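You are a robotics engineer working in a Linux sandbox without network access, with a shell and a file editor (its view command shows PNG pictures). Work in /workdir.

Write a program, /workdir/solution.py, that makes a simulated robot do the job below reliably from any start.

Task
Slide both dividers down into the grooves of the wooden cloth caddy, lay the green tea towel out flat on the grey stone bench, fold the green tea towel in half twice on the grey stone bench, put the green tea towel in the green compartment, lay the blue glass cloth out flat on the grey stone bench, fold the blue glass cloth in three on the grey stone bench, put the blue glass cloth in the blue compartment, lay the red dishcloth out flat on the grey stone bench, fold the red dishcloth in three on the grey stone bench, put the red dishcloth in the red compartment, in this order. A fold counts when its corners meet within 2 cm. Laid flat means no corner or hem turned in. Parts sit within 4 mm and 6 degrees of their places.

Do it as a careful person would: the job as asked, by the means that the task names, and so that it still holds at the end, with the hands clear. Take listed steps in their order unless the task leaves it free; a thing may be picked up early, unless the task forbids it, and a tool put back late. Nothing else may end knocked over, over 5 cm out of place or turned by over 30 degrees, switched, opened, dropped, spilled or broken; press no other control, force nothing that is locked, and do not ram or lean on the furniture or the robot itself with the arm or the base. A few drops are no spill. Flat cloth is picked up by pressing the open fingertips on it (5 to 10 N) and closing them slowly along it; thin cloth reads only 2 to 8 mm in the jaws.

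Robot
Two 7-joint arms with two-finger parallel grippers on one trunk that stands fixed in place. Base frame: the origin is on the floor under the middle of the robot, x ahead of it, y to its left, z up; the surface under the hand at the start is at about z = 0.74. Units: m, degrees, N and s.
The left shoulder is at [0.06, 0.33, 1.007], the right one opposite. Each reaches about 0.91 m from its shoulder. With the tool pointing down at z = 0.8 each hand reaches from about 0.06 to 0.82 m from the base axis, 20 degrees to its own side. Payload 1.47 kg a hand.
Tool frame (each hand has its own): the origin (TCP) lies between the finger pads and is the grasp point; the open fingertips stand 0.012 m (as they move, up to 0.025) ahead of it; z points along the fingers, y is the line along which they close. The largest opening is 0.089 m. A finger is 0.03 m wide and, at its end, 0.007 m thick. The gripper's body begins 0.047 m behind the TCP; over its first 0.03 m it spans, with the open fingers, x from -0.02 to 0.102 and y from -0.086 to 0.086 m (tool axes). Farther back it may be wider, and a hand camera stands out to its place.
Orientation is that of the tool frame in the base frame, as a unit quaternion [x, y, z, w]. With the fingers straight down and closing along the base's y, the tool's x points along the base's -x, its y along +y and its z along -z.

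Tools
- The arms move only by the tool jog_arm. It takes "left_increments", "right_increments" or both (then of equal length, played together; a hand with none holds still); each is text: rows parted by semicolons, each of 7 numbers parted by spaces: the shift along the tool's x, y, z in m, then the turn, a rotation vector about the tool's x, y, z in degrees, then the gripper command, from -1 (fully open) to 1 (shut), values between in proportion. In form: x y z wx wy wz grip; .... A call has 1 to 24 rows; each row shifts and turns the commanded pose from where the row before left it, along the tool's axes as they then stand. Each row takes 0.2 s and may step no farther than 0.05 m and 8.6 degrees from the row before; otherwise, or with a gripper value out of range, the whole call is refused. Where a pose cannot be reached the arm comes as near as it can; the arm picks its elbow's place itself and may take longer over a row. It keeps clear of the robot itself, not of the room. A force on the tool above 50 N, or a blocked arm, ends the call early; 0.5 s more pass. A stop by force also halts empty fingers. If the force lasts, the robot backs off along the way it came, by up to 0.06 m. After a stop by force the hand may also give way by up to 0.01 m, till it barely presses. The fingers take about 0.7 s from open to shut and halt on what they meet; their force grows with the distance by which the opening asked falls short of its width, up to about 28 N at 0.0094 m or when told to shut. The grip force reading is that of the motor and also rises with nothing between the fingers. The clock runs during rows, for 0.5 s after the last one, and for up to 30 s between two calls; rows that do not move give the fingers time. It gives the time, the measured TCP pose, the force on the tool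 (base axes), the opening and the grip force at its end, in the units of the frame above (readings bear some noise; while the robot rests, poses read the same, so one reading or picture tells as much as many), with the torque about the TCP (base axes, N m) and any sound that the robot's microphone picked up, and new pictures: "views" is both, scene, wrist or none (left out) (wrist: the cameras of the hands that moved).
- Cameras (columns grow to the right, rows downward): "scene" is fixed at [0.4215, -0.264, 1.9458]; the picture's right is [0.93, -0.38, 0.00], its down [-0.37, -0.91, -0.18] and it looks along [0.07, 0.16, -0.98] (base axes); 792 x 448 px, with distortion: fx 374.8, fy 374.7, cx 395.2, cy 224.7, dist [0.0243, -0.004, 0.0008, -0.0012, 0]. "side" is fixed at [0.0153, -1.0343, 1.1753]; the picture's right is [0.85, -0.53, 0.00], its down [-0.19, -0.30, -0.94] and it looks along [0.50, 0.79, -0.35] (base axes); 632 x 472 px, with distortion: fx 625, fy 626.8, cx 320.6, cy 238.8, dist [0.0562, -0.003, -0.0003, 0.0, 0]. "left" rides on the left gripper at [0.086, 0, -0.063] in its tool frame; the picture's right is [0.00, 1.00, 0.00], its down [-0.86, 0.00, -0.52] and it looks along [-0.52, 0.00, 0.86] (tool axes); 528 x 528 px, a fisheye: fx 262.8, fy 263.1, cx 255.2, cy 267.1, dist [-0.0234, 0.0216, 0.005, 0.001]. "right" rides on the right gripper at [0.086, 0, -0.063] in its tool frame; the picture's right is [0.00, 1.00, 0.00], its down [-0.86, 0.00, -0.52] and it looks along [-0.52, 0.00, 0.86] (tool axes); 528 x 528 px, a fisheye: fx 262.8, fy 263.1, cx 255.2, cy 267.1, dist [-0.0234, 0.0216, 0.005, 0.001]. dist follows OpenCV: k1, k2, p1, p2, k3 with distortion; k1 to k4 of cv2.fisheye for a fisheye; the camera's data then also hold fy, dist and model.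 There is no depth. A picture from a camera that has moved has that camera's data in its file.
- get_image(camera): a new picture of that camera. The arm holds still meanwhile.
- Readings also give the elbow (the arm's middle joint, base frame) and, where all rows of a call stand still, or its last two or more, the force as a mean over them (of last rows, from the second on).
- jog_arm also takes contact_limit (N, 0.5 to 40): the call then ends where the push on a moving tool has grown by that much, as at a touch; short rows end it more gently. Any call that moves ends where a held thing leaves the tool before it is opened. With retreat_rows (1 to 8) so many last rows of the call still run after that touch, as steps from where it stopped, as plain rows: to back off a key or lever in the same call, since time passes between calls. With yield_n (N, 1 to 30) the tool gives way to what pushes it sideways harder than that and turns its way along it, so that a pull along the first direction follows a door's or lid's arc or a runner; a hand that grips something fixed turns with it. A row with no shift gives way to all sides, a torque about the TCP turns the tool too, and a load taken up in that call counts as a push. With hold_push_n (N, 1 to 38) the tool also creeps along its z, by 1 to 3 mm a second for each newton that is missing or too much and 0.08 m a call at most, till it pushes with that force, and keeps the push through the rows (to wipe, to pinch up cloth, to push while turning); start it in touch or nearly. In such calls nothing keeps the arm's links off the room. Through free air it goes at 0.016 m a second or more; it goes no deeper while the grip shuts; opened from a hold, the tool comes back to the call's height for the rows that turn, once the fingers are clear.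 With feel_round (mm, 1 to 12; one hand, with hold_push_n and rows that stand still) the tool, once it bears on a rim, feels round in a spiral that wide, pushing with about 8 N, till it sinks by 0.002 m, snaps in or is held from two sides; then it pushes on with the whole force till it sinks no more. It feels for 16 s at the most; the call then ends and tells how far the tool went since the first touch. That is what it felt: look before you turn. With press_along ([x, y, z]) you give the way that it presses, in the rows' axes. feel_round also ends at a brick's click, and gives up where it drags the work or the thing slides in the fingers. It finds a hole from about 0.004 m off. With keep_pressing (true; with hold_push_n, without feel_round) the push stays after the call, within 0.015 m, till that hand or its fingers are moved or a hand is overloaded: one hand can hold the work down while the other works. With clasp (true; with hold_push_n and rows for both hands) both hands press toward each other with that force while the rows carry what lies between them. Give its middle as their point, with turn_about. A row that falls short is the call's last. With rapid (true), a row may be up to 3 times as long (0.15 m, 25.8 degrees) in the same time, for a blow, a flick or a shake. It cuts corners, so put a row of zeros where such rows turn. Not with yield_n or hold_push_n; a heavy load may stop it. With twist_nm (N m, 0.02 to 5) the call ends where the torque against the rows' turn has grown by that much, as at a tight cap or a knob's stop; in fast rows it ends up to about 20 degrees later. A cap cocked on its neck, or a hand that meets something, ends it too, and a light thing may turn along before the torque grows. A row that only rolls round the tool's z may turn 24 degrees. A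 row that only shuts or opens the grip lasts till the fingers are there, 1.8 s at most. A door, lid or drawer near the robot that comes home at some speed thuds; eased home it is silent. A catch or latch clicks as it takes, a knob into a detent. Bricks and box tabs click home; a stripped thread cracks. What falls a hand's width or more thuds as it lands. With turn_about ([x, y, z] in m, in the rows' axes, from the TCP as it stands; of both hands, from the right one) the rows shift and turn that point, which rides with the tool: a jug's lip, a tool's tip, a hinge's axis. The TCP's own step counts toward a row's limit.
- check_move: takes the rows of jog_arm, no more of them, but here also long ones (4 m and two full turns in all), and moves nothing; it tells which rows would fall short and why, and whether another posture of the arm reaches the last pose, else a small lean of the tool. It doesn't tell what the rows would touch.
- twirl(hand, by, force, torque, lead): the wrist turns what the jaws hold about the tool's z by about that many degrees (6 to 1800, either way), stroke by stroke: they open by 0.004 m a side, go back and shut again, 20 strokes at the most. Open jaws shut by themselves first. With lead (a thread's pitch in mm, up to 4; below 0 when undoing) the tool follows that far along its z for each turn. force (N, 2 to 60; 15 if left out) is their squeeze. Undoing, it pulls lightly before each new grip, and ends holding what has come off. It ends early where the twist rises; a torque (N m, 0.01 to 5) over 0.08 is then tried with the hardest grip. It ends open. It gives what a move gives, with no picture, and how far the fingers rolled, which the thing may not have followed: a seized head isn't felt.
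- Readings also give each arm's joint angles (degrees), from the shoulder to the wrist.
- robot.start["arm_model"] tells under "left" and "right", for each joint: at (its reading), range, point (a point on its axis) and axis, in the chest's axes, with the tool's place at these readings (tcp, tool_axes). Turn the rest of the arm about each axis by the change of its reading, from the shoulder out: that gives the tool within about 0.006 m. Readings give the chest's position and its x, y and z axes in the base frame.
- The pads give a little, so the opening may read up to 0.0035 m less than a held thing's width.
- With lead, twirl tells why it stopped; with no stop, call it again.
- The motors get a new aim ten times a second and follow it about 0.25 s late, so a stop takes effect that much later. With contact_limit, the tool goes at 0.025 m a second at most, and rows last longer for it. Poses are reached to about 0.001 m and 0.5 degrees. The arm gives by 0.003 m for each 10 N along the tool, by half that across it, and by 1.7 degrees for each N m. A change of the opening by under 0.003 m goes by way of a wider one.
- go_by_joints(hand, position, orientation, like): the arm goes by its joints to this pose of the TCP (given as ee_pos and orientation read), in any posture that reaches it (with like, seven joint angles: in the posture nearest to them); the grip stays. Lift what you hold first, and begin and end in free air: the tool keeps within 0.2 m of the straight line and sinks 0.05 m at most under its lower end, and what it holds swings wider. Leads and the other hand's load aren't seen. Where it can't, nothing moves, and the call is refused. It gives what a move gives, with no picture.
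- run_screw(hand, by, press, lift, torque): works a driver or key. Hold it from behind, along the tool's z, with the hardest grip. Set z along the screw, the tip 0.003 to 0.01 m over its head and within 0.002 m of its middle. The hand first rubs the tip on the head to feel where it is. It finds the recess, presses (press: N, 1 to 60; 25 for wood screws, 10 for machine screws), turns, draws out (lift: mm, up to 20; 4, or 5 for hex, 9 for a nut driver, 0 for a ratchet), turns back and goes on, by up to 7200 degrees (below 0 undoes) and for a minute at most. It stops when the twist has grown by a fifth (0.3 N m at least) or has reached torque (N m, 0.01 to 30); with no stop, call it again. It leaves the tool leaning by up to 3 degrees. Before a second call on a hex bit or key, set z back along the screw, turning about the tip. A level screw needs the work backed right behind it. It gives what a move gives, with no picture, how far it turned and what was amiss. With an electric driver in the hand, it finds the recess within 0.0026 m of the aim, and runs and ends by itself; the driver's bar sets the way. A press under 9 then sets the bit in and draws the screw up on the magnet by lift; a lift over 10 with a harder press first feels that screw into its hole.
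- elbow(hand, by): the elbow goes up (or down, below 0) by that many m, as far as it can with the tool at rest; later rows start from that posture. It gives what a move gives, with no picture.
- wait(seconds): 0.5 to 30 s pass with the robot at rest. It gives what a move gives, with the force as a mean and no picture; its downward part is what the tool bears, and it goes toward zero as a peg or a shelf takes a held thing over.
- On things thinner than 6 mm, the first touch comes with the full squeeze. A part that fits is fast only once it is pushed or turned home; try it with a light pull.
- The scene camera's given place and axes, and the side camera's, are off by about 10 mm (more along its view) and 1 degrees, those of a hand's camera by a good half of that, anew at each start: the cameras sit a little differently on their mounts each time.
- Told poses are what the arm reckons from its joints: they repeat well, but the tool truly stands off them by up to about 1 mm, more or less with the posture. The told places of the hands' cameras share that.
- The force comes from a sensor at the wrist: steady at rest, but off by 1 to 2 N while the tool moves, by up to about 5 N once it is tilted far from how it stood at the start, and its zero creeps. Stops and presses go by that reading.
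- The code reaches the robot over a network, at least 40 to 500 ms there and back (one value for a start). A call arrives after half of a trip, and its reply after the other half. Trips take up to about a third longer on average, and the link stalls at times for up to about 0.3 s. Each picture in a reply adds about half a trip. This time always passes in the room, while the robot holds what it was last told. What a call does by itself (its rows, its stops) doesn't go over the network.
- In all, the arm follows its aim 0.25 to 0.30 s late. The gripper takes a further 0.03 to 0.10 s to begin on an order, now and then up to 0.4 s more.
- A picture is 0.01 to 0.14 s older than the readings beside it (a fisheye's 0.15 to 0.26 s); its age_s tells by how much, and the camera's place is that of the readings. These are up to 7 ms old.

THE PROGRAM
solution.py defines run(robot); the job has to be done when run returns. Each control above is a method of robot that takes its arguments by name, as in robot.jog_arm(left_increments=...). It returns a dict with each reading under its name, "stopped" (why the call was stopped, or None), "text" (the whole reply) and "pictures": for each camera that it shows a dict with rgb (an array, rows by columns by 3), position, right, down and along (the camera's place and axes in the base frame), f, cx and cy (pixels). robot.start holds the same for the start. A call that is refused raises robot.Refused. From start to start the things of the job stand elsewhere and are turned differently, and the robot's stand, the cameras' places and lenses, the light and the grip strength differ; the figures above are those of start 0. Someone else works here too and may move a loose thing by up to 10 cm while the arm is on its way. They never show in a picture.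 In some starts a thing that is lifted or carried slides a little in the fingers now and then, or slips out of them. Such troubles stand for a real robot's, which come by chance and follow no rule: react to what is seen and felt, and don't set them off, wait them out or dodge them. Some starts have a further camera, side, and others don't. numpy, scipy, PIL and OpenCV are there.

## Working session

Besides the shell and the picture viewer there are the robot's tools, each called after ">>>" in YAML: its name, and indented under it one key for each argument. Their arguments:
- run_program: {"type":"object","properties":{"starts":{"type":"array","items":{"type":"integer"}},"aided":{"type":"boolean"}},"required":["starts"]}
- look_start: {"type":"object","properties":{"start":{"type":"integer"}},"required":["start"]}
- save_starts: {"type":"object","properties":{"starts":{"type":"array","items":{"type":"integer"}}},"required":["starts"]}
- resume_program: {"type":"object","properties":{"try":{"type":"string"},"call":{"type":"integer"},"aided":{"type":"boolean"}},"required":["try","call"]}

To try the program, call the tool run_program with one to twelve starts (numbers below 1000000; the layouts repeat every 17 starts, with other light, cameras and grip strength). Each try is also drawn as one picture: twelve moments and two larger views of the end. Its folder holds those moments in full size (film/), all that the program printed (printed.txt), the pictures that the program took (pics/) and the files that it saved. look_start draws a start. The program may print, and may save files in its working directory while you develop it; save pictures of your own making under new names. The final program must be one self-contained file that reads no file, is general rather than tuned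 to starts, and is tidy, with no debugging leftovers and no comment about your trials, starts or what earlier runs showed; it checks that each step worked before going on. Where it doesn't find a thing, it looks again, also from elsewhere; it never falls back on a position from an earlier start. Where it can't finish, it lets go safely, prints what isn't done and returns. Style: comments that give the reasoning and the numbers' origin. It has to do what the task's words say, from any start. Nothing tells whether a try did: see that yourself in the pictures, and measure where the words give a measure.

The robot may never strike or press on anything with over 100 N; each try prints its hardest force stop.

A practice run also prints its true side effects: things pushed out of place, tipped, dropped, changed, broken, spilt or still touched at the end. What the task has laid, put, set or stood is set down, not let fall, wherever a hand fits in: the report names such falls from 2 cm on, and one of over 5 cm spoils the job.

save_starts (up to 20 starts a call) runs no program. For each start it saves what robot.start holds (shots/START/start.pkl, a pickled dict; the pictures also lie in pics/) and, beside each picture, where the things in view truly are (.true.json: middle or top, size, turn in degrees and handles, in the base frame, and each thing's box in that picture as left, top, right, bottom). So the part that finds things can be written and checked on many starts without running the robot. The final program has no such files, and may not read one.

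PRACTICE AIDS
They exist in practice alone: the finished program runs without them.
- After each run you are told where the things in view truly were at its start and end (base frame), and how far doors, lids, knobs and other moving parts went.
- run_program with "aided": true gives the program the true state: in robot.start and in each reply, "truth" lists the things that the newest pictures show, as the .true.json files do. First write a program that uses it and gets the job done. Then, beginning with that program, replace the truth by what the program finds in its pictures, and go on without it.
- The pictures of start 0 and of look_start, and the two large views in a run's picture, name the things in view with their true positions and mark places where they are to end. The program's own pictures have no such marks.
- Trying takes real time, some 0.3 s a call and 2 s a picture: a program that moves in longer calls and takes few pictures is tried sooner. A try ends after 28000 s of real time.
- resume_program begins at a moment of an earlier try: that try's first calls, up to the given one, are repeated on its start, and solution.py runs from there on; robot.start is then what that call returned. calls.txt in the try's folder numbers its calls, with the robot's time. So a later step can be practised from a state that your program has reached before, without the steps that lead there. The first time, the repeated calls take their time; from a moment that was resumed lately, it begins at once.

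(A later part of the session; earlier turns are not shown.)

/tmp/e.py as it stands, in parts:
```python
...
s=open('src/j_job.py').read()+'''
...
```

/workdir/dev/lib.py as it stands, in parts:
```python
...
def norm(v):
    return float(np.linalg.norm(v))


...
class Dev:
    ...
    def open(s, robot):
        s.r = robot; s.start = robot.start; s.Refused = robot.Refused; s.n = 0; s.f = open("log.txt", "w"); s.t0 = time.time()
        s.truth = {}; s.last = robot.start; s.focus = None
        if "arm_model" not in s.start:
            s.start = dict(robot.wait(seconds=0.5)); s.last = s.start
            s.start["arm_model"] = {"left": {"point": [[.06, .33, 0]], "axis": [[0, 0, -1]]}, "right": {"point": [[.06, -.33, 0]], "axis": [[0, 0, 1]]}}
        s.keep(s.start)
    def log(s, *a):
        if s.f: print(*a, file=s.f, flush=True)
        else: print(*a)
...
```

```bash
cd /workdir/dev; cat > g2.py <<'E'
import sys,glob,re,numpy as np,cv2
# green folds: true corners relative to their mean, and pictures
ims=[]
for run in sys.argv[1:]:
  for d in sorted(glob.glob(f'../runs/{run}_start*'),key=lambda d:int(d.split('start')[1])):
    L=open(d+'/log.txt').read()
    for m in re.finditer(r'RESULT (\d+) (fold385x135|fold192x135) (\[[^\]]*\]) z (\[[^\]]*\]) len (\[[^\]]*\]) excess (\[[^\]]*\]) wavy (\S+).*? C (\[\[.*\]\])',L):
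        C=np.c_[np.array(eval(m[8])),eval(m[4])]
        if '385' in m[2]:
            p=[(0,1),(3,2)] if np.linalg.norm(C[0]-C[1])<150 else [(0,3),(1,2)]
            p=sorted(p,key=lambda q:C[q[0],1]); s=[(C[a]-C[b])*(1 if C[a,2]>C[b,2] else -1) for a,b in p]
            print(d.split('start')[1],m[1],'F1 top-bottom R',s[0],'L',s[1],'len',m[5],'ex',m[6],m[7])
        else:
            C=C[np.argsort(C[:,2])]; print('      F2',m[1],(C-[*C[0,:2],0]).tolist(),max(eval(m[3])),'len',m[5],'ex',m[6],m[7])
E
python3 g2.py 039; grep -h "RESULT.*fold3" ../runs/039_start105/log.txt; ls ../runs/039_start105 | grep -v pkl | head -50
```

```text
      F2 354 [[0, 0, 0], [2, 9, 2], [-10, 8, 8], [-9, 0, 12]] 17 len [191, 135, 190, 137] ex [2, 5] 4.7
      F2 237 [[0, 0, 0], [-6, 10, 4], [3, 3, 6], [-10, 6, 12]] 17 len [189, 136, 199, 135] ex [7, 4] 8.1
      F2 234 [[0, 0, 0], [-2, -6, 0], [-3, -2, 5], [-9, 4, 16]] 20 len [194, 138, 193, 138] ex [5, 6] 6.6
      F2 261 [[0, 0, 0], [-21, -33, 0], [-160, 51, 5], [-10, -27, 8]] 169 len [230, 136, 191, 157] ex [36, 25] 27.7
      F2 862 [[0, 0, 0], [-2, 6, 0], [-14, 11, 9], [-1, -3, 10]] 20 len [186, 132, 188, 135] ex [1, 3] 9.1
      F2 430 [[0, 0, 0], [-3, 24, 0], [4, 25, 6], [-3, 19, 7]] 26 len [192, 136, 196, 142] ex [7, 8] 6.4
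      F2 245 [[0, 0, 7], [-5, 9, 8], [-2, 12, 8], [-6, 5, 11]] 12 len [183, 133, 181, 134] ex [1, 3] 7.0
      F2 564 [[0, 0, 0], [-7, 9, 7], [-13, 2, 7], [1, 3, 9]] 15 len [191, 135, 201, 139] ex [9, 6] 15.0
      F2 321 [[0, 0, 0], [-15, -4, 0], [-6, -2, 2], [0, 10, 22]] 30 len [185, 137, 191, 138] ex [1, 6] 4.4
      F2 672 [[0, 0, 0], [20, 25, 0], [13, 23, 10], [13, 21, 11]] 32 len [186, 139, 187, 137] ex [4, 6] 3.7
      F2 237 [[0, 0, 13], [7, -15, 20], [-4, -17, 24], [11, -11, 26]] 21 len [199, 128, 194, 140] ex [8, 9] 8.5
      F2 255 [[0, 0, 0], [-4, -5, 1], [15, 16, 8], [9, 0, 32]] 34 len [187, 139, 192, 138] ex [6, 8] 6.7
      F2 780 [[0, 0, 0], [-57, -35, 4], [5, -29, 6], [-11, -2, 7]] 67 len [193, 139, 198, 145] ex [10, 15] 10.5
      F2 324 [[0, 0, 0], [11, 7, 3], [-3, 7, 3], [2, -3, 12]] 16 len [189, 134, 189, 136] ex [5, 4] 7.2
      F2 360 [[0, 0, 0], [0, -5, 7], [-13, -4, 8], [-18, 6, 26]] 32 len [196, 136, 196, 138] ex [7, 6] 3.6
RESULT 316 fold384x135 [9, 18, 385, 396, 398, 383] z [2, 0, 6, 2] len [135, 388, 132, 387] excess [14, 4] wavy 11.8  C [[70, -200], [61, -198], [53, 198], [65, 185]]
calls.txt
d0066_board.jpg
d0070_board.jpg
d0141_g.jpg
d0152_g.jpg
d0167_g.jpg
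d0184_g.jpg
d0200_g.jpg
d0224_g.jpg
d0234_g.jpg
d0248_g.jpg
d0255_g.jpg
d0264_g.jpg
d0275_g.jpg
d0316_g_fold384x135.jpg
d0324_g_slid.jpg
d0331_end.jpg
d0333_scoop0.jpg
d0339_scoop3.jpg
d0343_g_far.jpg
d0348_flip.jpg
d0354_g_fold192x135.jpg
d0365_end.jpg
d0367_scoop0.jpg
d0372_scoop3.jpg
d0381_laid.jpg
d0387_g_stowed.jpg
d0415_b.jpg
d0428_b.jpg
d0442_b.jpg
d0449_b.jpg
d0469_b.jpg
d0475_zend.jpg
d0476_zend.jpg
d0483_b_fold239x80.jpg
d0494_b_slid.jpg
d0501_end.jpg
d0503_scoop0.jpg
d0509_scoop3.jpg
d0518_laid.jpg
d0524_b_stowed.jpg
d0551_r.jpg
d0567_r.jpg
d0579_r.jpg
d0593_r.jpg
d0607_r.jpg
d0623_r.jpg
d0634_r.jpg
d0645_r.jpg
d0661_r.jpg
```

```bash
cd /workdir/dev; sed -i "s/fold385x135/fold384x135/; s/'385' in/'384' in/" g2.py; python3 g2.py 039; python3 - <<'E'
import glob,cv2,numpy as np
ims=[]
for s in (108,109,112,115,119):
    for f in sorted(glob.glob(f'../runs/039_start{s}/d*_g_fold384x135.jpg')):
        im=cv2.imread(f); g=(im[...,1].astype(int)-im[...,2]>25); ys,xs=np.nonzero(g); cy,cx=int(np.median(ys)),int(np.median(xs))
        im=cv2.getRectSubPix(im,(230,95),(cx,cy)); im=cv2.resize(im,None,fx=3,fy=3,interpolation=cv2.INTER_CUBIC); cv2.putText(im,f'{s} {f.split("/")[-1][:5]}',(2,16),0,.6,(0,255,255),2); ims.append(im)
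while len(ims)%2: ims.append(ims[0]*0)
cv2.imwrite('/tmp/m.png',np.vstack([np.hstack(ims[i:i+2]) for i in range(0,len(ims),2)]))
E
```

```text
105 316 F1 top-bottom R [ 9 -2  2] L [-12  13   4] len [135, 388, 132, 387] ex [14, 4] 11.8
      F2 354 [[0, 0, 0], [2, 9, 2], [-10, 8, 8], [-9, 0, 12]] 17 len [191, 135, 190, 137] ex [2, 5] 4.7
106 200 F1 top-bottom R [10 10  9] L [-7  4  1] len [125, 383, 132, 377] ex [3, 3] 6.1
      F2 237 [[0, 0, 0], [-6, 10, 4], [3, 3, 6], [-10, 6, 12]] 17 len [189, 136, 199, 135] ex [7, 4] 8.1
107 196 F1 top-bottom R [9 2 2] L [ 6 -2  1] len [130, 387, 131, 382] ex [8, 1] 7.5
      F2 234 [[0, 0, 0], [-2, -6, 0], [-3, -2, 5], [-9, 4, 16]] 20 len [194, 138, 193, 138] ex [5, 6] 6.6
108 224 F1 top-bottom R [-65  32   6] L [ 32 -13   0] len [136, 364, 136, 380] ex [-2, 13] 14.9
      F2 261 [[0, 0, 0], [-21, -33, 0], [-160, 51, 5], [-10, -27, 8]] 169 len [230, 136, 191, 157] ex [36, 25] 27.7
108 723 F1 top-bottom R [ 9 30  4] L [ 0 18  4] len [129, 396, 119, 372] ex [15, 3] 16.8
108 824 F1 top-bottom R [-10  13   1] L [-3 -2  0] len [136, 385, 133, 389] ex [14, 3] 9.2
      F2 862 [[0, 0, 0], [-2, 6, 0], [-14, 11, 9], [-1, -3, 10]] 20 len [186, 132, 188, 135] ex [1, 3] 9.1
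109 393 F1 top-bottom R [20  3  0] L [2 2 2] len [123, 382, 133, 392] ex [13, 0] 8.1
      F2 430 [[0, 0, 0], [-3, 24, 0], [4, 25, 6], [-3, 19, 7]] 26 len [192, 136, 196, 142] ex [7, 8] 6.4
110 208 F1 top-bottom R [13  1  2] L [4 0 2] len [132, 380, 136, 383] ex [4, 5] 9.7
      F2 245 [[0, 0, 7], [-5, 9, 8], [-2, 12, 8], [-6, 5, 11]] 12 len [183, 133, 181, 134] ex [1, 3] 7.0
111 527 F1 top-bottom R [ 7 13 17] L [-4 10  0] len [128, 381, 121, 393] ex [14, -5] 11.8
      F2 564 [[0, 0, 0], [-7, 9, 7], [-13, 2, 7], [1, 3, 9]] 15 len [191, 135, 201, 139] ex [9, 6] 15.0
112 285 F1 top-bottom R [ 7 10  5] L [-2  9  5] len [125, 383, 132, 384] ex [9, 0] 6.5
      F2 321 [[0, 0, 0], [-15, -4, 0], [-6, -2, 2], [0, 10, 22]] 30 len [185, 137, 191, 138] ex [1, 6] 4.4
112 636 F1 top-bottom R [ 26 -20   1] L [ 5 -9  5] len [130, 383, 127, 370] ex [4, 4] 7.7
      F2 672 [[0, 0, 0], [20, 25, 0], [13, 23, 10], [13, 21, 11]] 32 len [186, 139, 187, 137] ex [4, 6] 3.7
114 202 F1 top-bottom R [ -8 -12   0] L [13 13  3] len [127, 383, 127, 384] ex [3, -3] 8.8
      F2 237 [[0, 0, 13], [7, -15, 20], [-4, -17, 24], [11, -11, 26]] 21 len [199, 128, 194, 140] ex [8, 9] 8.5
115 219 F1 top-bottom R [-22   7  13] L [ 5 -6  0] len [128, 378, 132, 386] ex [6, -1] 11.0
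      F2 255 [[0, 0, 0], [-4, -5, 1], [15, 16, 8], [9, 0, 32]] 34 len [187, 139, 192, 138] ex [6, 8] 6.7
115 743 F1 top-bottom R [-37  53  13] L [-27   8   3] len [141, 392, 140, 377] ex [10, 10] 12.3
      F2 780 [[0, 0, 0], [-57, -35, 4], [5, -29, 6], [-11, -2, 7]] 67 len [193, 139, 198, 145] ex [10, 15] 10.5
118 286 F1 top-bottom R [-6 -2  0] L [9 2 5] len [137, 386, 138, 384] ex [10, 9] 6.8
      F2 324 [[0, 0, 0], [11, 7, 3], [-3, 7, 3], [2, -3, 12]] 16 len [189, 134, 189, 136] ex [5, 4] 7.2
119 322 F1 top-bottom R [ 3 10  1] L [ 5 -1  7] len [128, 382, 130, 377] ex [5, 3] 12.4
      F2 360 [[0, 0, 0], [0, -5, 7], [-13, -4, 8], [-18, 6, 26]] 32 len [196, 136, 196, 138] ex [7, 6] 3.6
```

View /tmp/m.png

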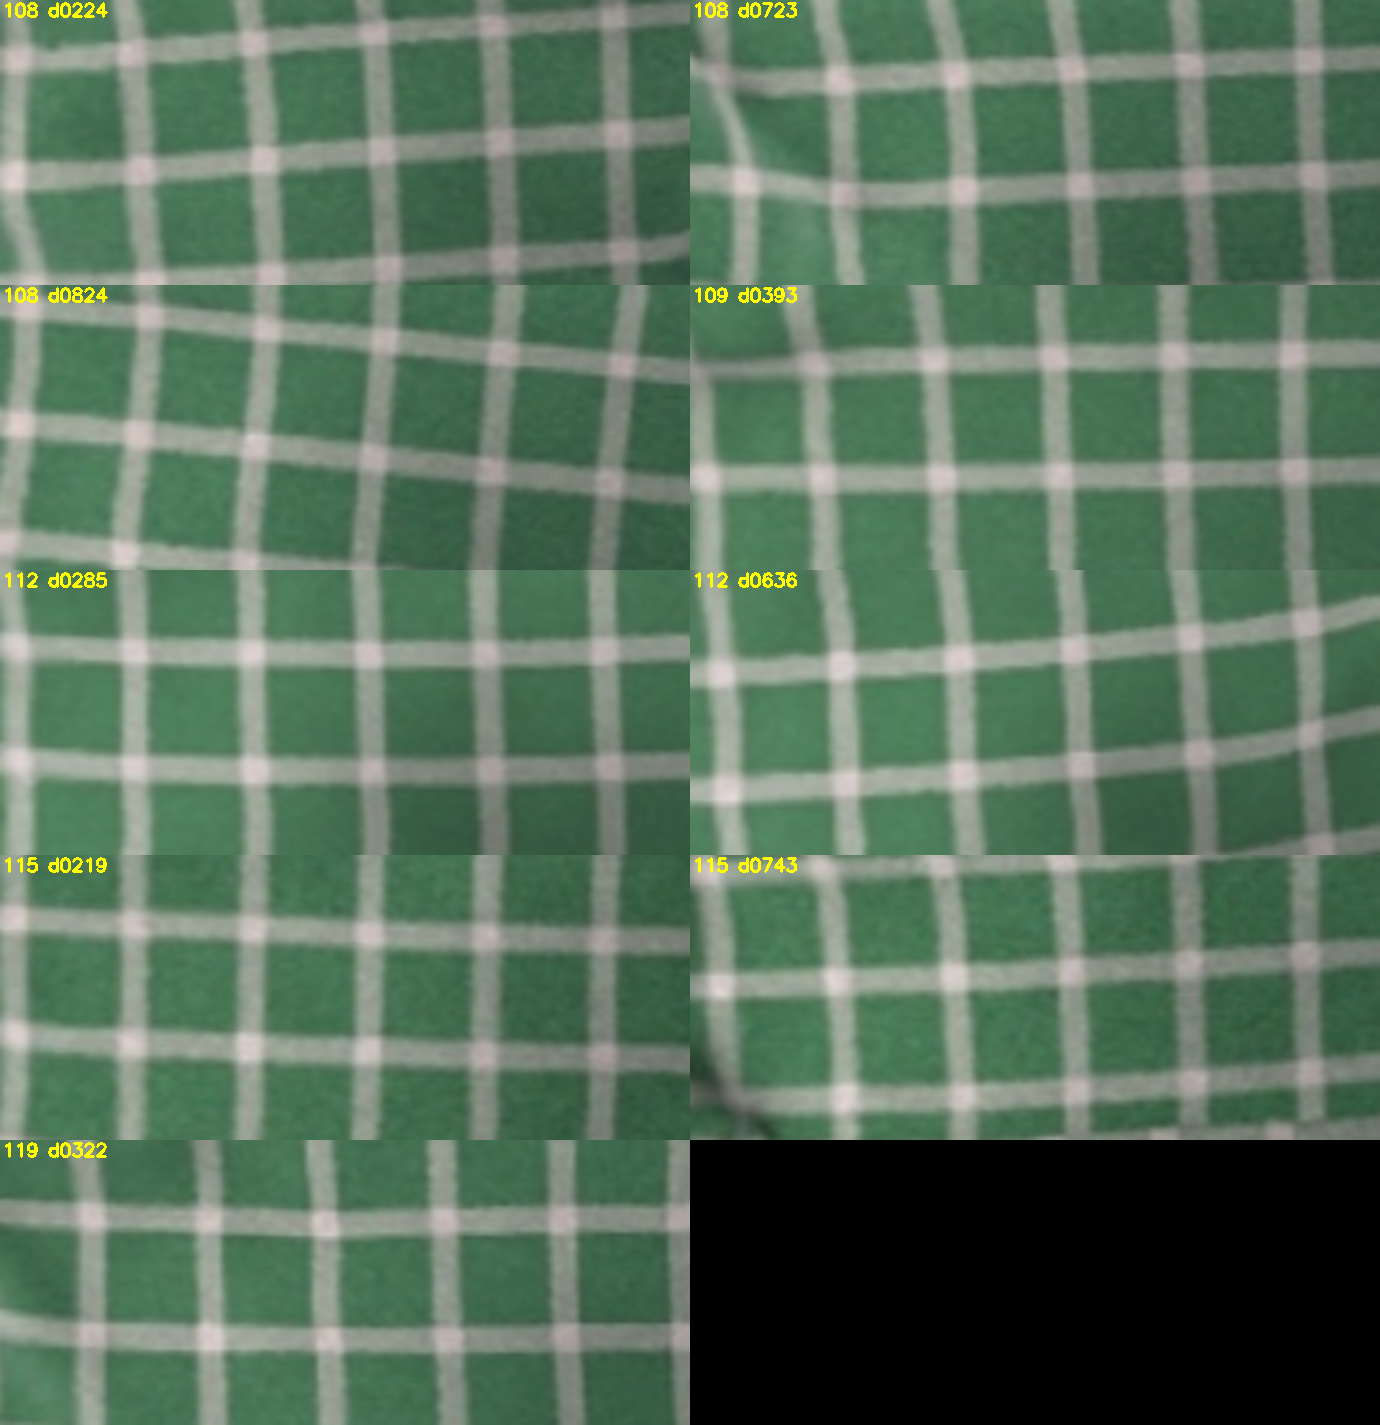

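```bash
cd /workdir/dev; cat > mg.py <<'E'
import glob,cv2,numpy as np,sys
run,name=sys.argv[1:3]; ims=[]; size=(450,190) if '384' in name else (200,250); n=3 if '384' in name else 7
for d in sorted(glob.glob(f'../runs/{run}_start*')):
    for f in sorted(glob.glob(f'{d}/d*_g_{name}*.jpg')):
        im=cv2.imread(f); g=(im[...,1].astype(int)-im[...,2]>25)&(im[...,1].astype(int)-im[...,0]>15); ys,xs=np.nonzero(g); cy,cx=int(np.median(ys)),int(np.median(xs))
        im=cv2.getRectSubPix(im,size,(cx,cy)); cv2.putText(im,f'{d.split("start")[1]} {f.split("/")[-1][2:5]}',(2,14),0,.5,(0,255,255),2); ims.append(im)
while len(ims)%n: ims.append(ims[0]*0)
cv2.imwrite('/tmp/m.png',np.vstack([np.hstack(ims[i:i+n]) for i in range(0,len(ims),n)]))
E
python3 mg.py 039 fold384
```

```text
(no output)
```

View /tmp/m.png

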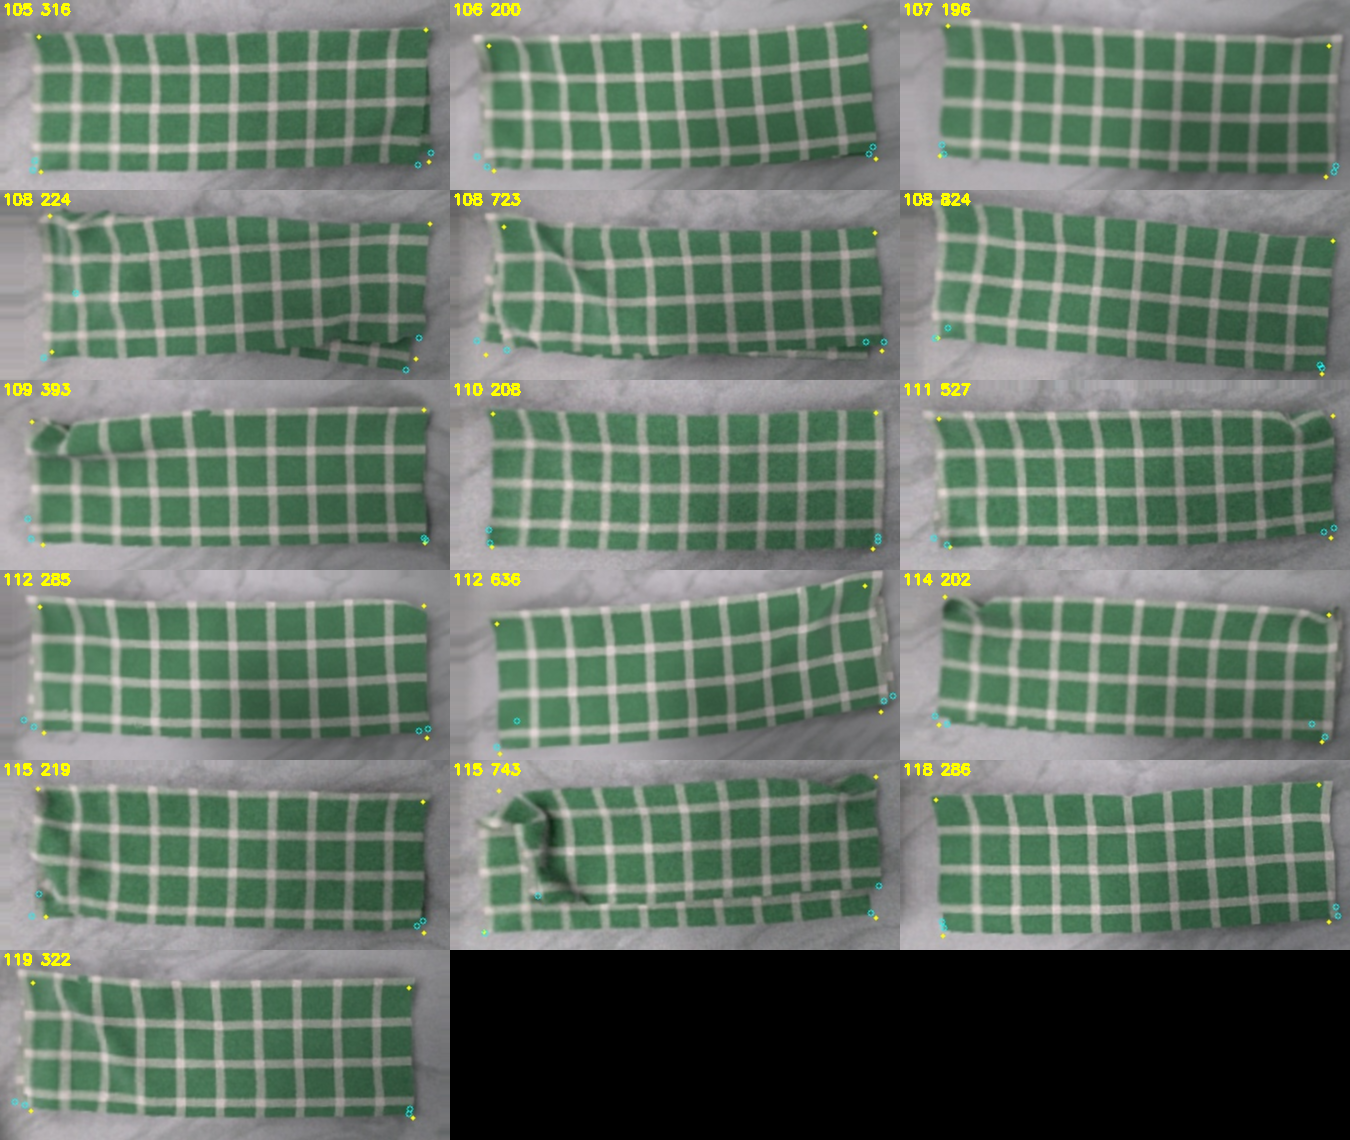

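```bash
cd /workdir/dev; python3 - <<'E'
import glob,re
for d in sorted(glob.glob('../runs/039_start*')):
    L=open(d+'/log.txt').read().split('\n'); state='1'; out=[]
    for i,l in enumerate(L):
        m=re.match(r'RESULT \d+ (\w+)',l)
        if m and m[1]!='slid': state={'fold384x135':'2','fold192x135':'4','fold239x80':'3'}.get(m[1],'1')
        if l.startswith('STATE'): state='1'
        if "{'left_increments': 4, 'hold_push_n': 5}" in l:
            m=re.match(r'\s+l (\[.*?\]) F (\[.*?\]) T .*? gap (\S+)',L[i+1]); p=eval(m[1]);F=eval(m[2]); g=float(m[3])
            tip=p[2]-(0.025-0.013*(g/.089)**2.6)-.74
            out.append(f"{state}:{tip*1000:.1f}/{F[2]:.1f}/{g*1000:.0f}")
    print(d[-3:],*sorted(out)[-9:])
E
cat src/d_outline.py
```

```text
105 1:2.9/8.6/79 1:3.4/5.5/50 1:3.6/5.1/49 2:2.7/5.4/80 2:2.7/5.5/80 3:3.7/5.3/50 3:3.8/5.1/50 4:4.4/5.7/78 4:4.9/4.4/81
106 1:0.4/5.1/80 1:0.6/5.4/81 1:1.8/4.9/50 1:2.5/4.9/80 2:1.4/5.5/80 2:1.7/5.1/80 3:1.9/5.4/80 3:2.4/4.9/50 4:3.5/5.0/81
107 1:2.2/5.1/80 1:2.2/5.6/81 1:4.0/5.8/50 2:2.6/5.5/80 2:2.7/6.2/80 3:3.4/5.4/80 3:3.7/5.0/50 4:4.9/5.4/80 4:5.1/3.2/80
108 1:2.1/2.2/80 1:3.3/2.0/80 2:2.7/6.4/80 2:3.0/4.5/80 3:3.5/4.5/50 3:3.6/4.7/50 3:4.1/3.4/50 3:4.3/4.3/80 4:5.1/4.7/80
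109 1:1.9/6.0/80 1:2.1/4.7/80 1:2.1/4.9/80 1:3.9/5.0/50 2:2.9/5.2/81 2:3.0/5.3/81 3:3.6/5.5/47 3:3.6/5.6/50 4:5.9/4.5/81
110 1:2.0/5.1/80 1:2.0/7.4/80 1:2.2/4.3/80 1:3.2/6.2/80 1:3.3/6.0/50 2:2.7/5.5/81 3:3.5/5.9/50 4:4.5/5.1/81 4:4.9/4.5/80
111 1:3.0/7.1/80 1:3.2/6.0/50 1:3.3/4.4/50 2:2.5/5.1/80 2:2.5/6.0/80 3:3.2/5.6/81 3:3.8/3.3/50 3:3.8/6.2/50 4:4.4/5.0/81
112 1:4.0/5.6/50 1:4.2/3.4/80 1:4.5/3.5/50 2:3.0/4.7/80 2:3.7/3.0/80 3:4.0/4.8/80 3:4.6/4.0/50 4:5.3/3.7/81 4:5.4/4.7/81
114 1:2.2/4.9/80 1:3.0/5.4/80 1:3.3/5.7/49 1:3.5/3.4/49 2:2.4/4.2/80 2:2.6/5.8/80 3:3.4/4.1/50 3:3.5/5.1/50 4:5.5/4.3/80
115 1:2.3/1.5/80 1:3.0/1.3/80 1:3.2/1.7/80 2:2.8/4.5/80 2:3.1/3.8/80 2:3.5/2.5/80 4:5.1/4.8/80 4:5.2/4.5/80 4:7.2/5.5/81
118 1:3.7/4.1/49 1:4.1/4.6/81 2:2.6/4.1/80 2:2.7/5.6/80 3:3.3/5.0/81 3:3.6/4.6/80 3:3.9/5.8/50 3:7.2/3.8/50 4:4.7/6.1/79
119 1:3.8/4.7/50 2:2.8/5.3/80 3:3.5/5.0/50 3:3.5/5.1/50 3:3.7/4.8/80 3:3.7/5.6/50 3:3.7/5.7/50 4:4.2/5.3/81 4:4.8/4.5/80
# ---------------------------------------------------------------- seeing cloth

CLOTH_SIZE = {"green": (0.384, 0.27), "blue": (0.239, 0.239), "red": (0.238, 0.238)}  # without white hems


class Tip:
    """A convex corner of a silhouette. outward is the bearing of its bisector, out of the cloth, and
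    trust the chance that it is one of the cloth's own corners and not the end of a crease.
    clean is near 1 where it also lies open: square, and with the weave along both edges."""

    def __init__(self, xy, outward, trust=1.0, clean=1.0):
        self.xy, self.outward, self.trust, self.clean = np.array(xy, float), outward, trust, clean


class Outline:
    """A cloth's silhouette on the bench."""

    def __init__(self, view, colour, rough, shown):
        self.view, self.colour = view, colour
        self.grid = grid = Grid(rough.min(axis=0) - 0.03, rough.max(axis=0) + 0.03, BENCH_Z + 0.003, 0.001)
        self.rgb = view.sample(grid.points)
        self.dye = tint(cv2.GaussianBlur(self.rgb, (0, 0), 1.0), colour) * shown(grid)
        dyed = (self.dye > 0.4 * np.median(self.dye[self.dye > 0.14])).astype(np.uint8)
        # Closing bridges the white lines of the pattern.
        closed = cv2.morphologyEx(cv2.medianBlur(dyed, 3), cv2.MORPH_CLOSE, grid.disc(0.009))
        border = max(cv2.findContours(closed, cv2.RETR_EXTERNAL, cv2.CHAIN_APPROX_NONE)[0], key=cv2.contourArea)
        self.mask = cv2.drawContours(np.zeros_like(closed), [border], 0, 1, -1)
        self.area = float(self.mask.sum()) * grid.cell ** 2
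        self.inside = grid.xy[::4, ::4][self.mask[::4, ::4] > 0]
        self.centre = self.inside.mean(axis=0)
        self.whole = bool(view.sees(grid.points)[cv2.dilate(self.mask, grid.disc(0.008)) > 0].all())
        rim = ndimage.gaussian_filter1d(grid.low + border[:, 0, ::-1] * grid.cell, 1.5, axis=0, mode="wrap")
        if cv2.contourArea(rim.astype(np.float32), oriented=True) < 0:
            rim = rim[::-1]
        way = np.r_[0, np.cumsum(np.linalg.norm(np.diff(rim, axis=0), axis=1))]
        self.rim = np.column_stack([np.interp(np.arange(0, way[-1], 0.001), way, c) for c in rim.T])  # anticlockwise, 1 mm apart
        self.slope = (np.gradient(self.dye, axis=0) + 1j * np.gradient(self.dye, axis=1)) * cv2.erode(self.mask, grid.disc(0.003))
        self.tips = self.find_tips()

    def nearest(self, xy):
        return self.rim[np.linalg.norm(self.rim - xy, axis=1).argmin()]

    def box(self):
        """The frame, along its length and pointing away from the robot, and the size of the least box around it."""
        middle, size, yaw = cv2.minAreaRect((self.rim * 1000).astype(np.float32))
        return Frame(*np.array(middle) / 1000, wrap(yaw + 90 * (size[1] > size[0]), 180)), np.sort(size)[::-1] / 1000

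    def along_weave(self, xy, direction):
        """Near 1 where the pattern at xy runs along or square to direction, as it does at a hem."""
        slope = self.slope[np.linalg.norm(self.grid.xy - xy, axis=-1) < 0.022] / complex(*direction)
        strength = np.abs(slope) ** 2
        return float((strength * np.cos(4 * np.angle(slope))).sum() / (strength.sum() + 0.03))

    def find_tips(self):
        rim = self.rim
        before, after = rim - np.roll(rim, 20, axis=0), np.roll(rim, -20, axis=0) - rim
        bend = np.degrees(np.arctan2(before[:, 0] * after[:, 1] - before[:, 1] * after[:, 0], (before * after).sum(axis=1)))
        tips = []
        for i in np.flatnonzero((bend == ndimage.maximum_filter1d(bend, 31, mode="wrap")) & (bend > 35)):
            edges = [fit_line(rim[(i + sign * np.arange(4, 28)) % len(rim)]) for sign in (-1, 1)]
            apex = crossing(*edges)
            if norm(apex - rim[i]) > 0.008:
                apex = rim[i]
            (_, a), (_, b) = edges
            angle = np.degrees(np.arccos(np.clip(a @ b, -1, 1)))
            # A crease through a hem makes an angle above 90 degrees, with one edge askew to the weave,
            # and it lies nearer to the middle than the corner that it hides.
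            weave = [self.along_weave(p + 0.008 * d, d) for p, d in edges]
            odds = (90 - angle) / 20 + 1.6 * sum(weave) + 3.5 * (norm(apex - self.centre) / np.sqrt(self.area) - 0.9)
            clean = np.exp(-((angle - 90) / 20) ** 2) * np.clip(min(weave) / 0.7, 0, 1)
            tips.append(Tip(apex, bearing(-a - b), 1 / (1 + np.exp(-odds)), clean))
        return tips


def waviness(shade, mask):
    """How many degrees the pattern in a 1 mm grid strays from its main direction. Pleats and puckers bend its lines."""
    inner = ndimage.distance_transform_edt(mask) > 5
    slope = (np.gradient(shade, axis=0) + 1j * np.gradient(shade, axis=1)) * inner
    weave = np.abs(slope) ** 2 * np.exp(4j * np.angle(slope))  # alike for warp and weft
    return float(np.percentile(np.abs(np.angle(ndimage.gaussian_filter(weave, 10)[inner] / weave.sum(), deg=True)), 97)) / 4


class Quad:
    """The four straight sides that fit an outline best. Its corners go anticlockwise from the near right one."""

    def __init__(self, outline):
        rim = outline.rim
        corners = cv2.boxPoints(cv2.minAreaRect((rim * 1000).astype(np.float32))) / 1000
        corners = np.array(sorted(corners, key=lambda c: bearing(c - outline.centre)), float)
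        for _ in range(2):
            ends = [np.linalg.norm(rim - c, axis=1).argmin() for c in corners]
            runs = [np.roll(rim, -a, axis=0)[:max((b - a) % len(rim), 10)] for a, b in zip(ends, np.roll(ends, -1))]
            runs = [run[len(run) // 10:-len(run) // 10] for run in runs]
            lines = [fit_line(run) for run in runs]
            corners = np.array([crossing(lines[i - 1], lines[i]) for i in range(4)])
        self.corners = corners
        self.sides = np.roll(corners, -1, axis=0) - corners
        self.lengths = np.linalg.norm(self.sides, axis=1)
        self.diagonals = np.linalg.norm(corners[2:] - corners[:2], axis=1)


class Spread:
    """What an outline lacks of the whole cloth lying out."""

    def __init__(self, outline):
        rim = outline.rim
        self.corners = self.full_corners(outline)
        self.fill = outline.area / np.prod(CLOTH_SIZE[outline.colour])
        ends = [np.linalg.norm(rim - c, axis=1).argmin() for c in self.corners]
        self.shown = rim[ends]
        self.missing = np.linalg.norm(self.corners - self.shown, axis=1)
        self.hems = np.roll(self.corners, -1, axis=0) - self.corners
        # A limp cloth lies a little askew, so each corner is judged by its own two hems.
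        edges = [[fit_line(rim[(end + sign * np.arange(16, 56)) % len(rim)]) for sign in (-1, 1)] for end in ends]
        points = np.array([crossing(*pair) for pair in edges])
        self.angles = np.array([np.degrees(np.arccos(np.clip(a @ b, -1, 1))) for (_, a), (_, b) in edges])
        self.blunt = np.array([norm(p - outline.nearest(p)) for p in points])
        self.short = np.linalg.norm(self.hems, axis=1) - np.linalg.norm(np.roll(points, -1, axis=0) - points, axis=1)
        self.opened = self.fill > 0.72 and self.missing.max() < 0.1
        # The narrowest flap that stays turned in is 15 mm wide, and as a dog's ear 10 mm deep.
        self.flat = self.fill > 0.93 and self.blunt.max() < 0.0078 and self.short.max() < 0.012

    @staticmethod
    def full_corners(outline):
        """The rectangle of the cloth's size that covers the outline and runs along as much of the rim as it can."""
        half, best = np.array(CLOTH_SIZE[outline.colour]) / 2, (-np.inf, None)
        for yaw in np.arange(0, 180, 0.5):
            frame = Frame(0, 0, yaw)
            rim = frame.to_own(outline.rim[::3])
            low, high = np.percentile(rim, [4, 96], axis=0)
            for flush in ((0, 0), (0, 1), (1, 0), (1, 1)):
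                middle = np.where(flush, high - half, low + half)
                beyond = (np.abs(rim - middle) - half).max(axis=1)
                score = np.exp(-(beyond / 0.004) ** 2).sum() - np.maximum(beyond - 0.004, 0).sum() / 0.005
                if score > best[0]:
                    best = (score, frame.to_base(middle + half * CORNERS))
        return best[1]


def find_cloth(view, colour, work, anywhere=False):
    """The outline of a cloth on the bench (anywhere: on the caddy too), or None where too little of it shows."""
    def shown(grid):
        middle, width = COMPARTMENTS[colour]
        uv = work.caddy.to_own(grid.xy)
        clear = (np.abs(uv - [0, middle]) > [CADDY_HALF[0], width / 2 + 0.01] if anywhere else np.abs(uv) > CADDY_HALF).any(axis=-1)
        if work.tray and colour == "red":
            clear &= (np.abs(work.tray.to_own(grid.xy)) > TRAY_HALF + 0.015).any(axis=-1)
        return view.sees(grid.points) & clear & (grid.xy[..., 0] > work.front)

    grid = Grid((work.front, -1.25), (work.back + 0.03, work.left_wall + 0.03), BENCH_Z, 0.004)
    near = np.linalg.norm(grid.xy - view.position[:2], axis=-1) < 1.3 * (view.position[2] - BENCH_Z)
    dyed = ((tint(view.sample(grid.points), colour) > 0.16) & shown(grid) & near).astype(np.uint8)
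    blobs = cv2.morphologyEx(cv2.medianBlur(dyed, 3), cv2.MORPH_CLOSE, grid.disc(0.016))
    count, labels, stats, _ = cv2.connectedComponentsWithStats(blobs)
    if count < 2 or stats[1:, cv2.CC_STAT_AREA].max() * grid.cell ** 2 < 0.003:
        return None
    return Outline(view, colour, grid.xy[labels == 1 + stats[1:, cv2.CC_STAT_AREA].argmax()], shown)
```

```bash
cd /workdir/dev; python3 - <<'E'
import glob,re,numpy as np
for d in sorted(glob.glob('../runs/039_start*')):
    L=open(d+'/log.txt').read()
    for m in re.finditer(r'FAR (\[.*?\]) quad (\[\[.*?\]\]) true (\[\[.*?\]\]).*?TRACK (\[.*?\]) \[.*?\] \S+ (\[\[.*?\]\]).*?RESULT \d+ fold192x135 (\[[^\]]*\]) z (\[[^\]]*\]).*? C (\[\[.*?\]\])',L,re.S):
        Q=np.array(eval(m[2]));T=np.array(eval(m[3])); near=np.argsort(T[:,0])[:2]; far=np.argsort(T[:,0])[2:]; s=np.sign(T[near[0],1])
        q=Q[[3,2]] if s>0 else Q[[0,1]]
        tip=np.array(eval(m[4])); A=np.array(eval(m[5]))-[*tip[:2],0]; C=np.c_[eval(m[8]),eval(m[7])]; C[:,:2]+=(A[far].mean(0)-C[far].mean(0))[:2].astype(int)
        f=lambda a:str((a*[1,s,1][:a.shape[1]]).astype(int).tolist()).replace(' ','')
        print(d[-3:],s,'q',f(q),'near',f(T[near]),'far',f(T[far]),'| held',f(A[near]),'after',f(C[near]),'far',f(C[far]))
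E
```

```text
105 1 q [[2,65],[370,72]] near [[-17,59],[-10,69]] far [[377,63],[379,72]] | held [[14,57,30],[17,66,14]] after [[19,61,12],[18,69,8]] far [[28,61,0],[30,70,2]]
106 1 q [[3,62],[356,76]] near [[-22,55],[-19,54]] far [[361,74],[372,65]] | held [[9,53,40],[-4,51,42]] after [[27,58,6],[14,61,12]] far [[18,65,4],[24,55,0]]
107 -1 q [[1,64],[365,67]] near [[-18,49],[-17,59]] far [[373,62],[375,55]] | held [[1,51,24],[22,53,14]] after [[19,50,16],[25,56,5]] far [[26,60,0],[28,54,0]]
108 -1 q [[1,68],[360,60]] near [[-15,75],[15,15]] far [[350,72],[362,39]] | held [[13,73,9],[-137,-3,6]] after [[14,74,8],[-136,-4,5]] far [[3,80,0],[24,47,0]]
108 -1 q [[1,69],[369,62]] near [[-21,71],[-7,59]] far [[369,56],[371,60]] | held [[17,70,26],[4,56,14]] after [[27,70,10],[14,56,9]] far [[26,61,0],[28,67,0]]
109 1 q [[2,64],[360,69]] near [[-25,60],[-21,56]] far [[368,64],[372,43]] | held [[6,60,44],[4,53,41]] after [[29,65,6],[22,59,7]] far [[22,64,0],[25,40,0]]
110 1 q [[1,65],[372,74]] near [[-18,57],[-17,61]] far [[368,72],[370,59]] | held [[-9,54,39],[10,61,31]] after [[19,61,11],[20,65,8]] far [[23,68,8],[25,56,7]]
111 1 q [[3,64],[358,61]] near [[-22,55],[-16,55]] far [[363,59],[376,52]] | held [[9,52,42],[4,53,33]] after [[29,58,9],[15,57,7]] far [[21,64,7],[28,55,0]]
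112 -1 q [[2,61],[369,66]] near [[-17,41],[-15,61]] far [[361,66],[369,63]] | held [[-26,41,20],[22,58,21]] after [[26,52,22],[26,62,0]] far [[11,66,0],[20,64,2]]
112 1 q [[1,61],[368,81]] near [[-20,55],[-13,59]] far [[350,53],[369,79]] | held [[0,53,39],[12,57,24]] after [[18,59,11],[18,61,10]] far [[5,38,0],[25,63,0]]
114 -1 q [[2,64],[357,64]] near [[-18,55],[-11,60]] far [[354,47],[365,61]] | held [[20,55,27],[11,60,18]] after [[20,55,26],[5,61,24]] far [[9,44,13],[16,59,20]]
115 -1 q [[2,63],[364,64]] near [[-26,57],[-11,45]] far [[361,60],[366,56]] | held [[-24,44,33],[9,45,21]] after [[29,53,32],[35,37,8]] far [[16,58,1],[20,53,0]]
115 1 q [[5,77],[372,63]] near [[-20,43],[-19,66]] far [[317,28],[376,62]] | held [[0,36,50],[11,65,35]] after [[36,42,6],[20,69,7]] far [[-26,36,4],[31,71,0]]
118 1 q [[1,65],[367,73]] near [[-27,66],[-25,53]] far [[365,72],[368,65]] | held [[20,67,35],[6,57,38]] after [[29,69,3],[20,59,12]] far [[15,69,3],[18,62,0]]
119 -1 q [[3,66],[378,61]] near [[-21,54],[-14,58]] far [[375,58],[376,53]] | held [[-17,50,20],[11,56,14]] after [[8,48,26],[13,58,8]] far [[26,59,7],[26,54,0]]
```

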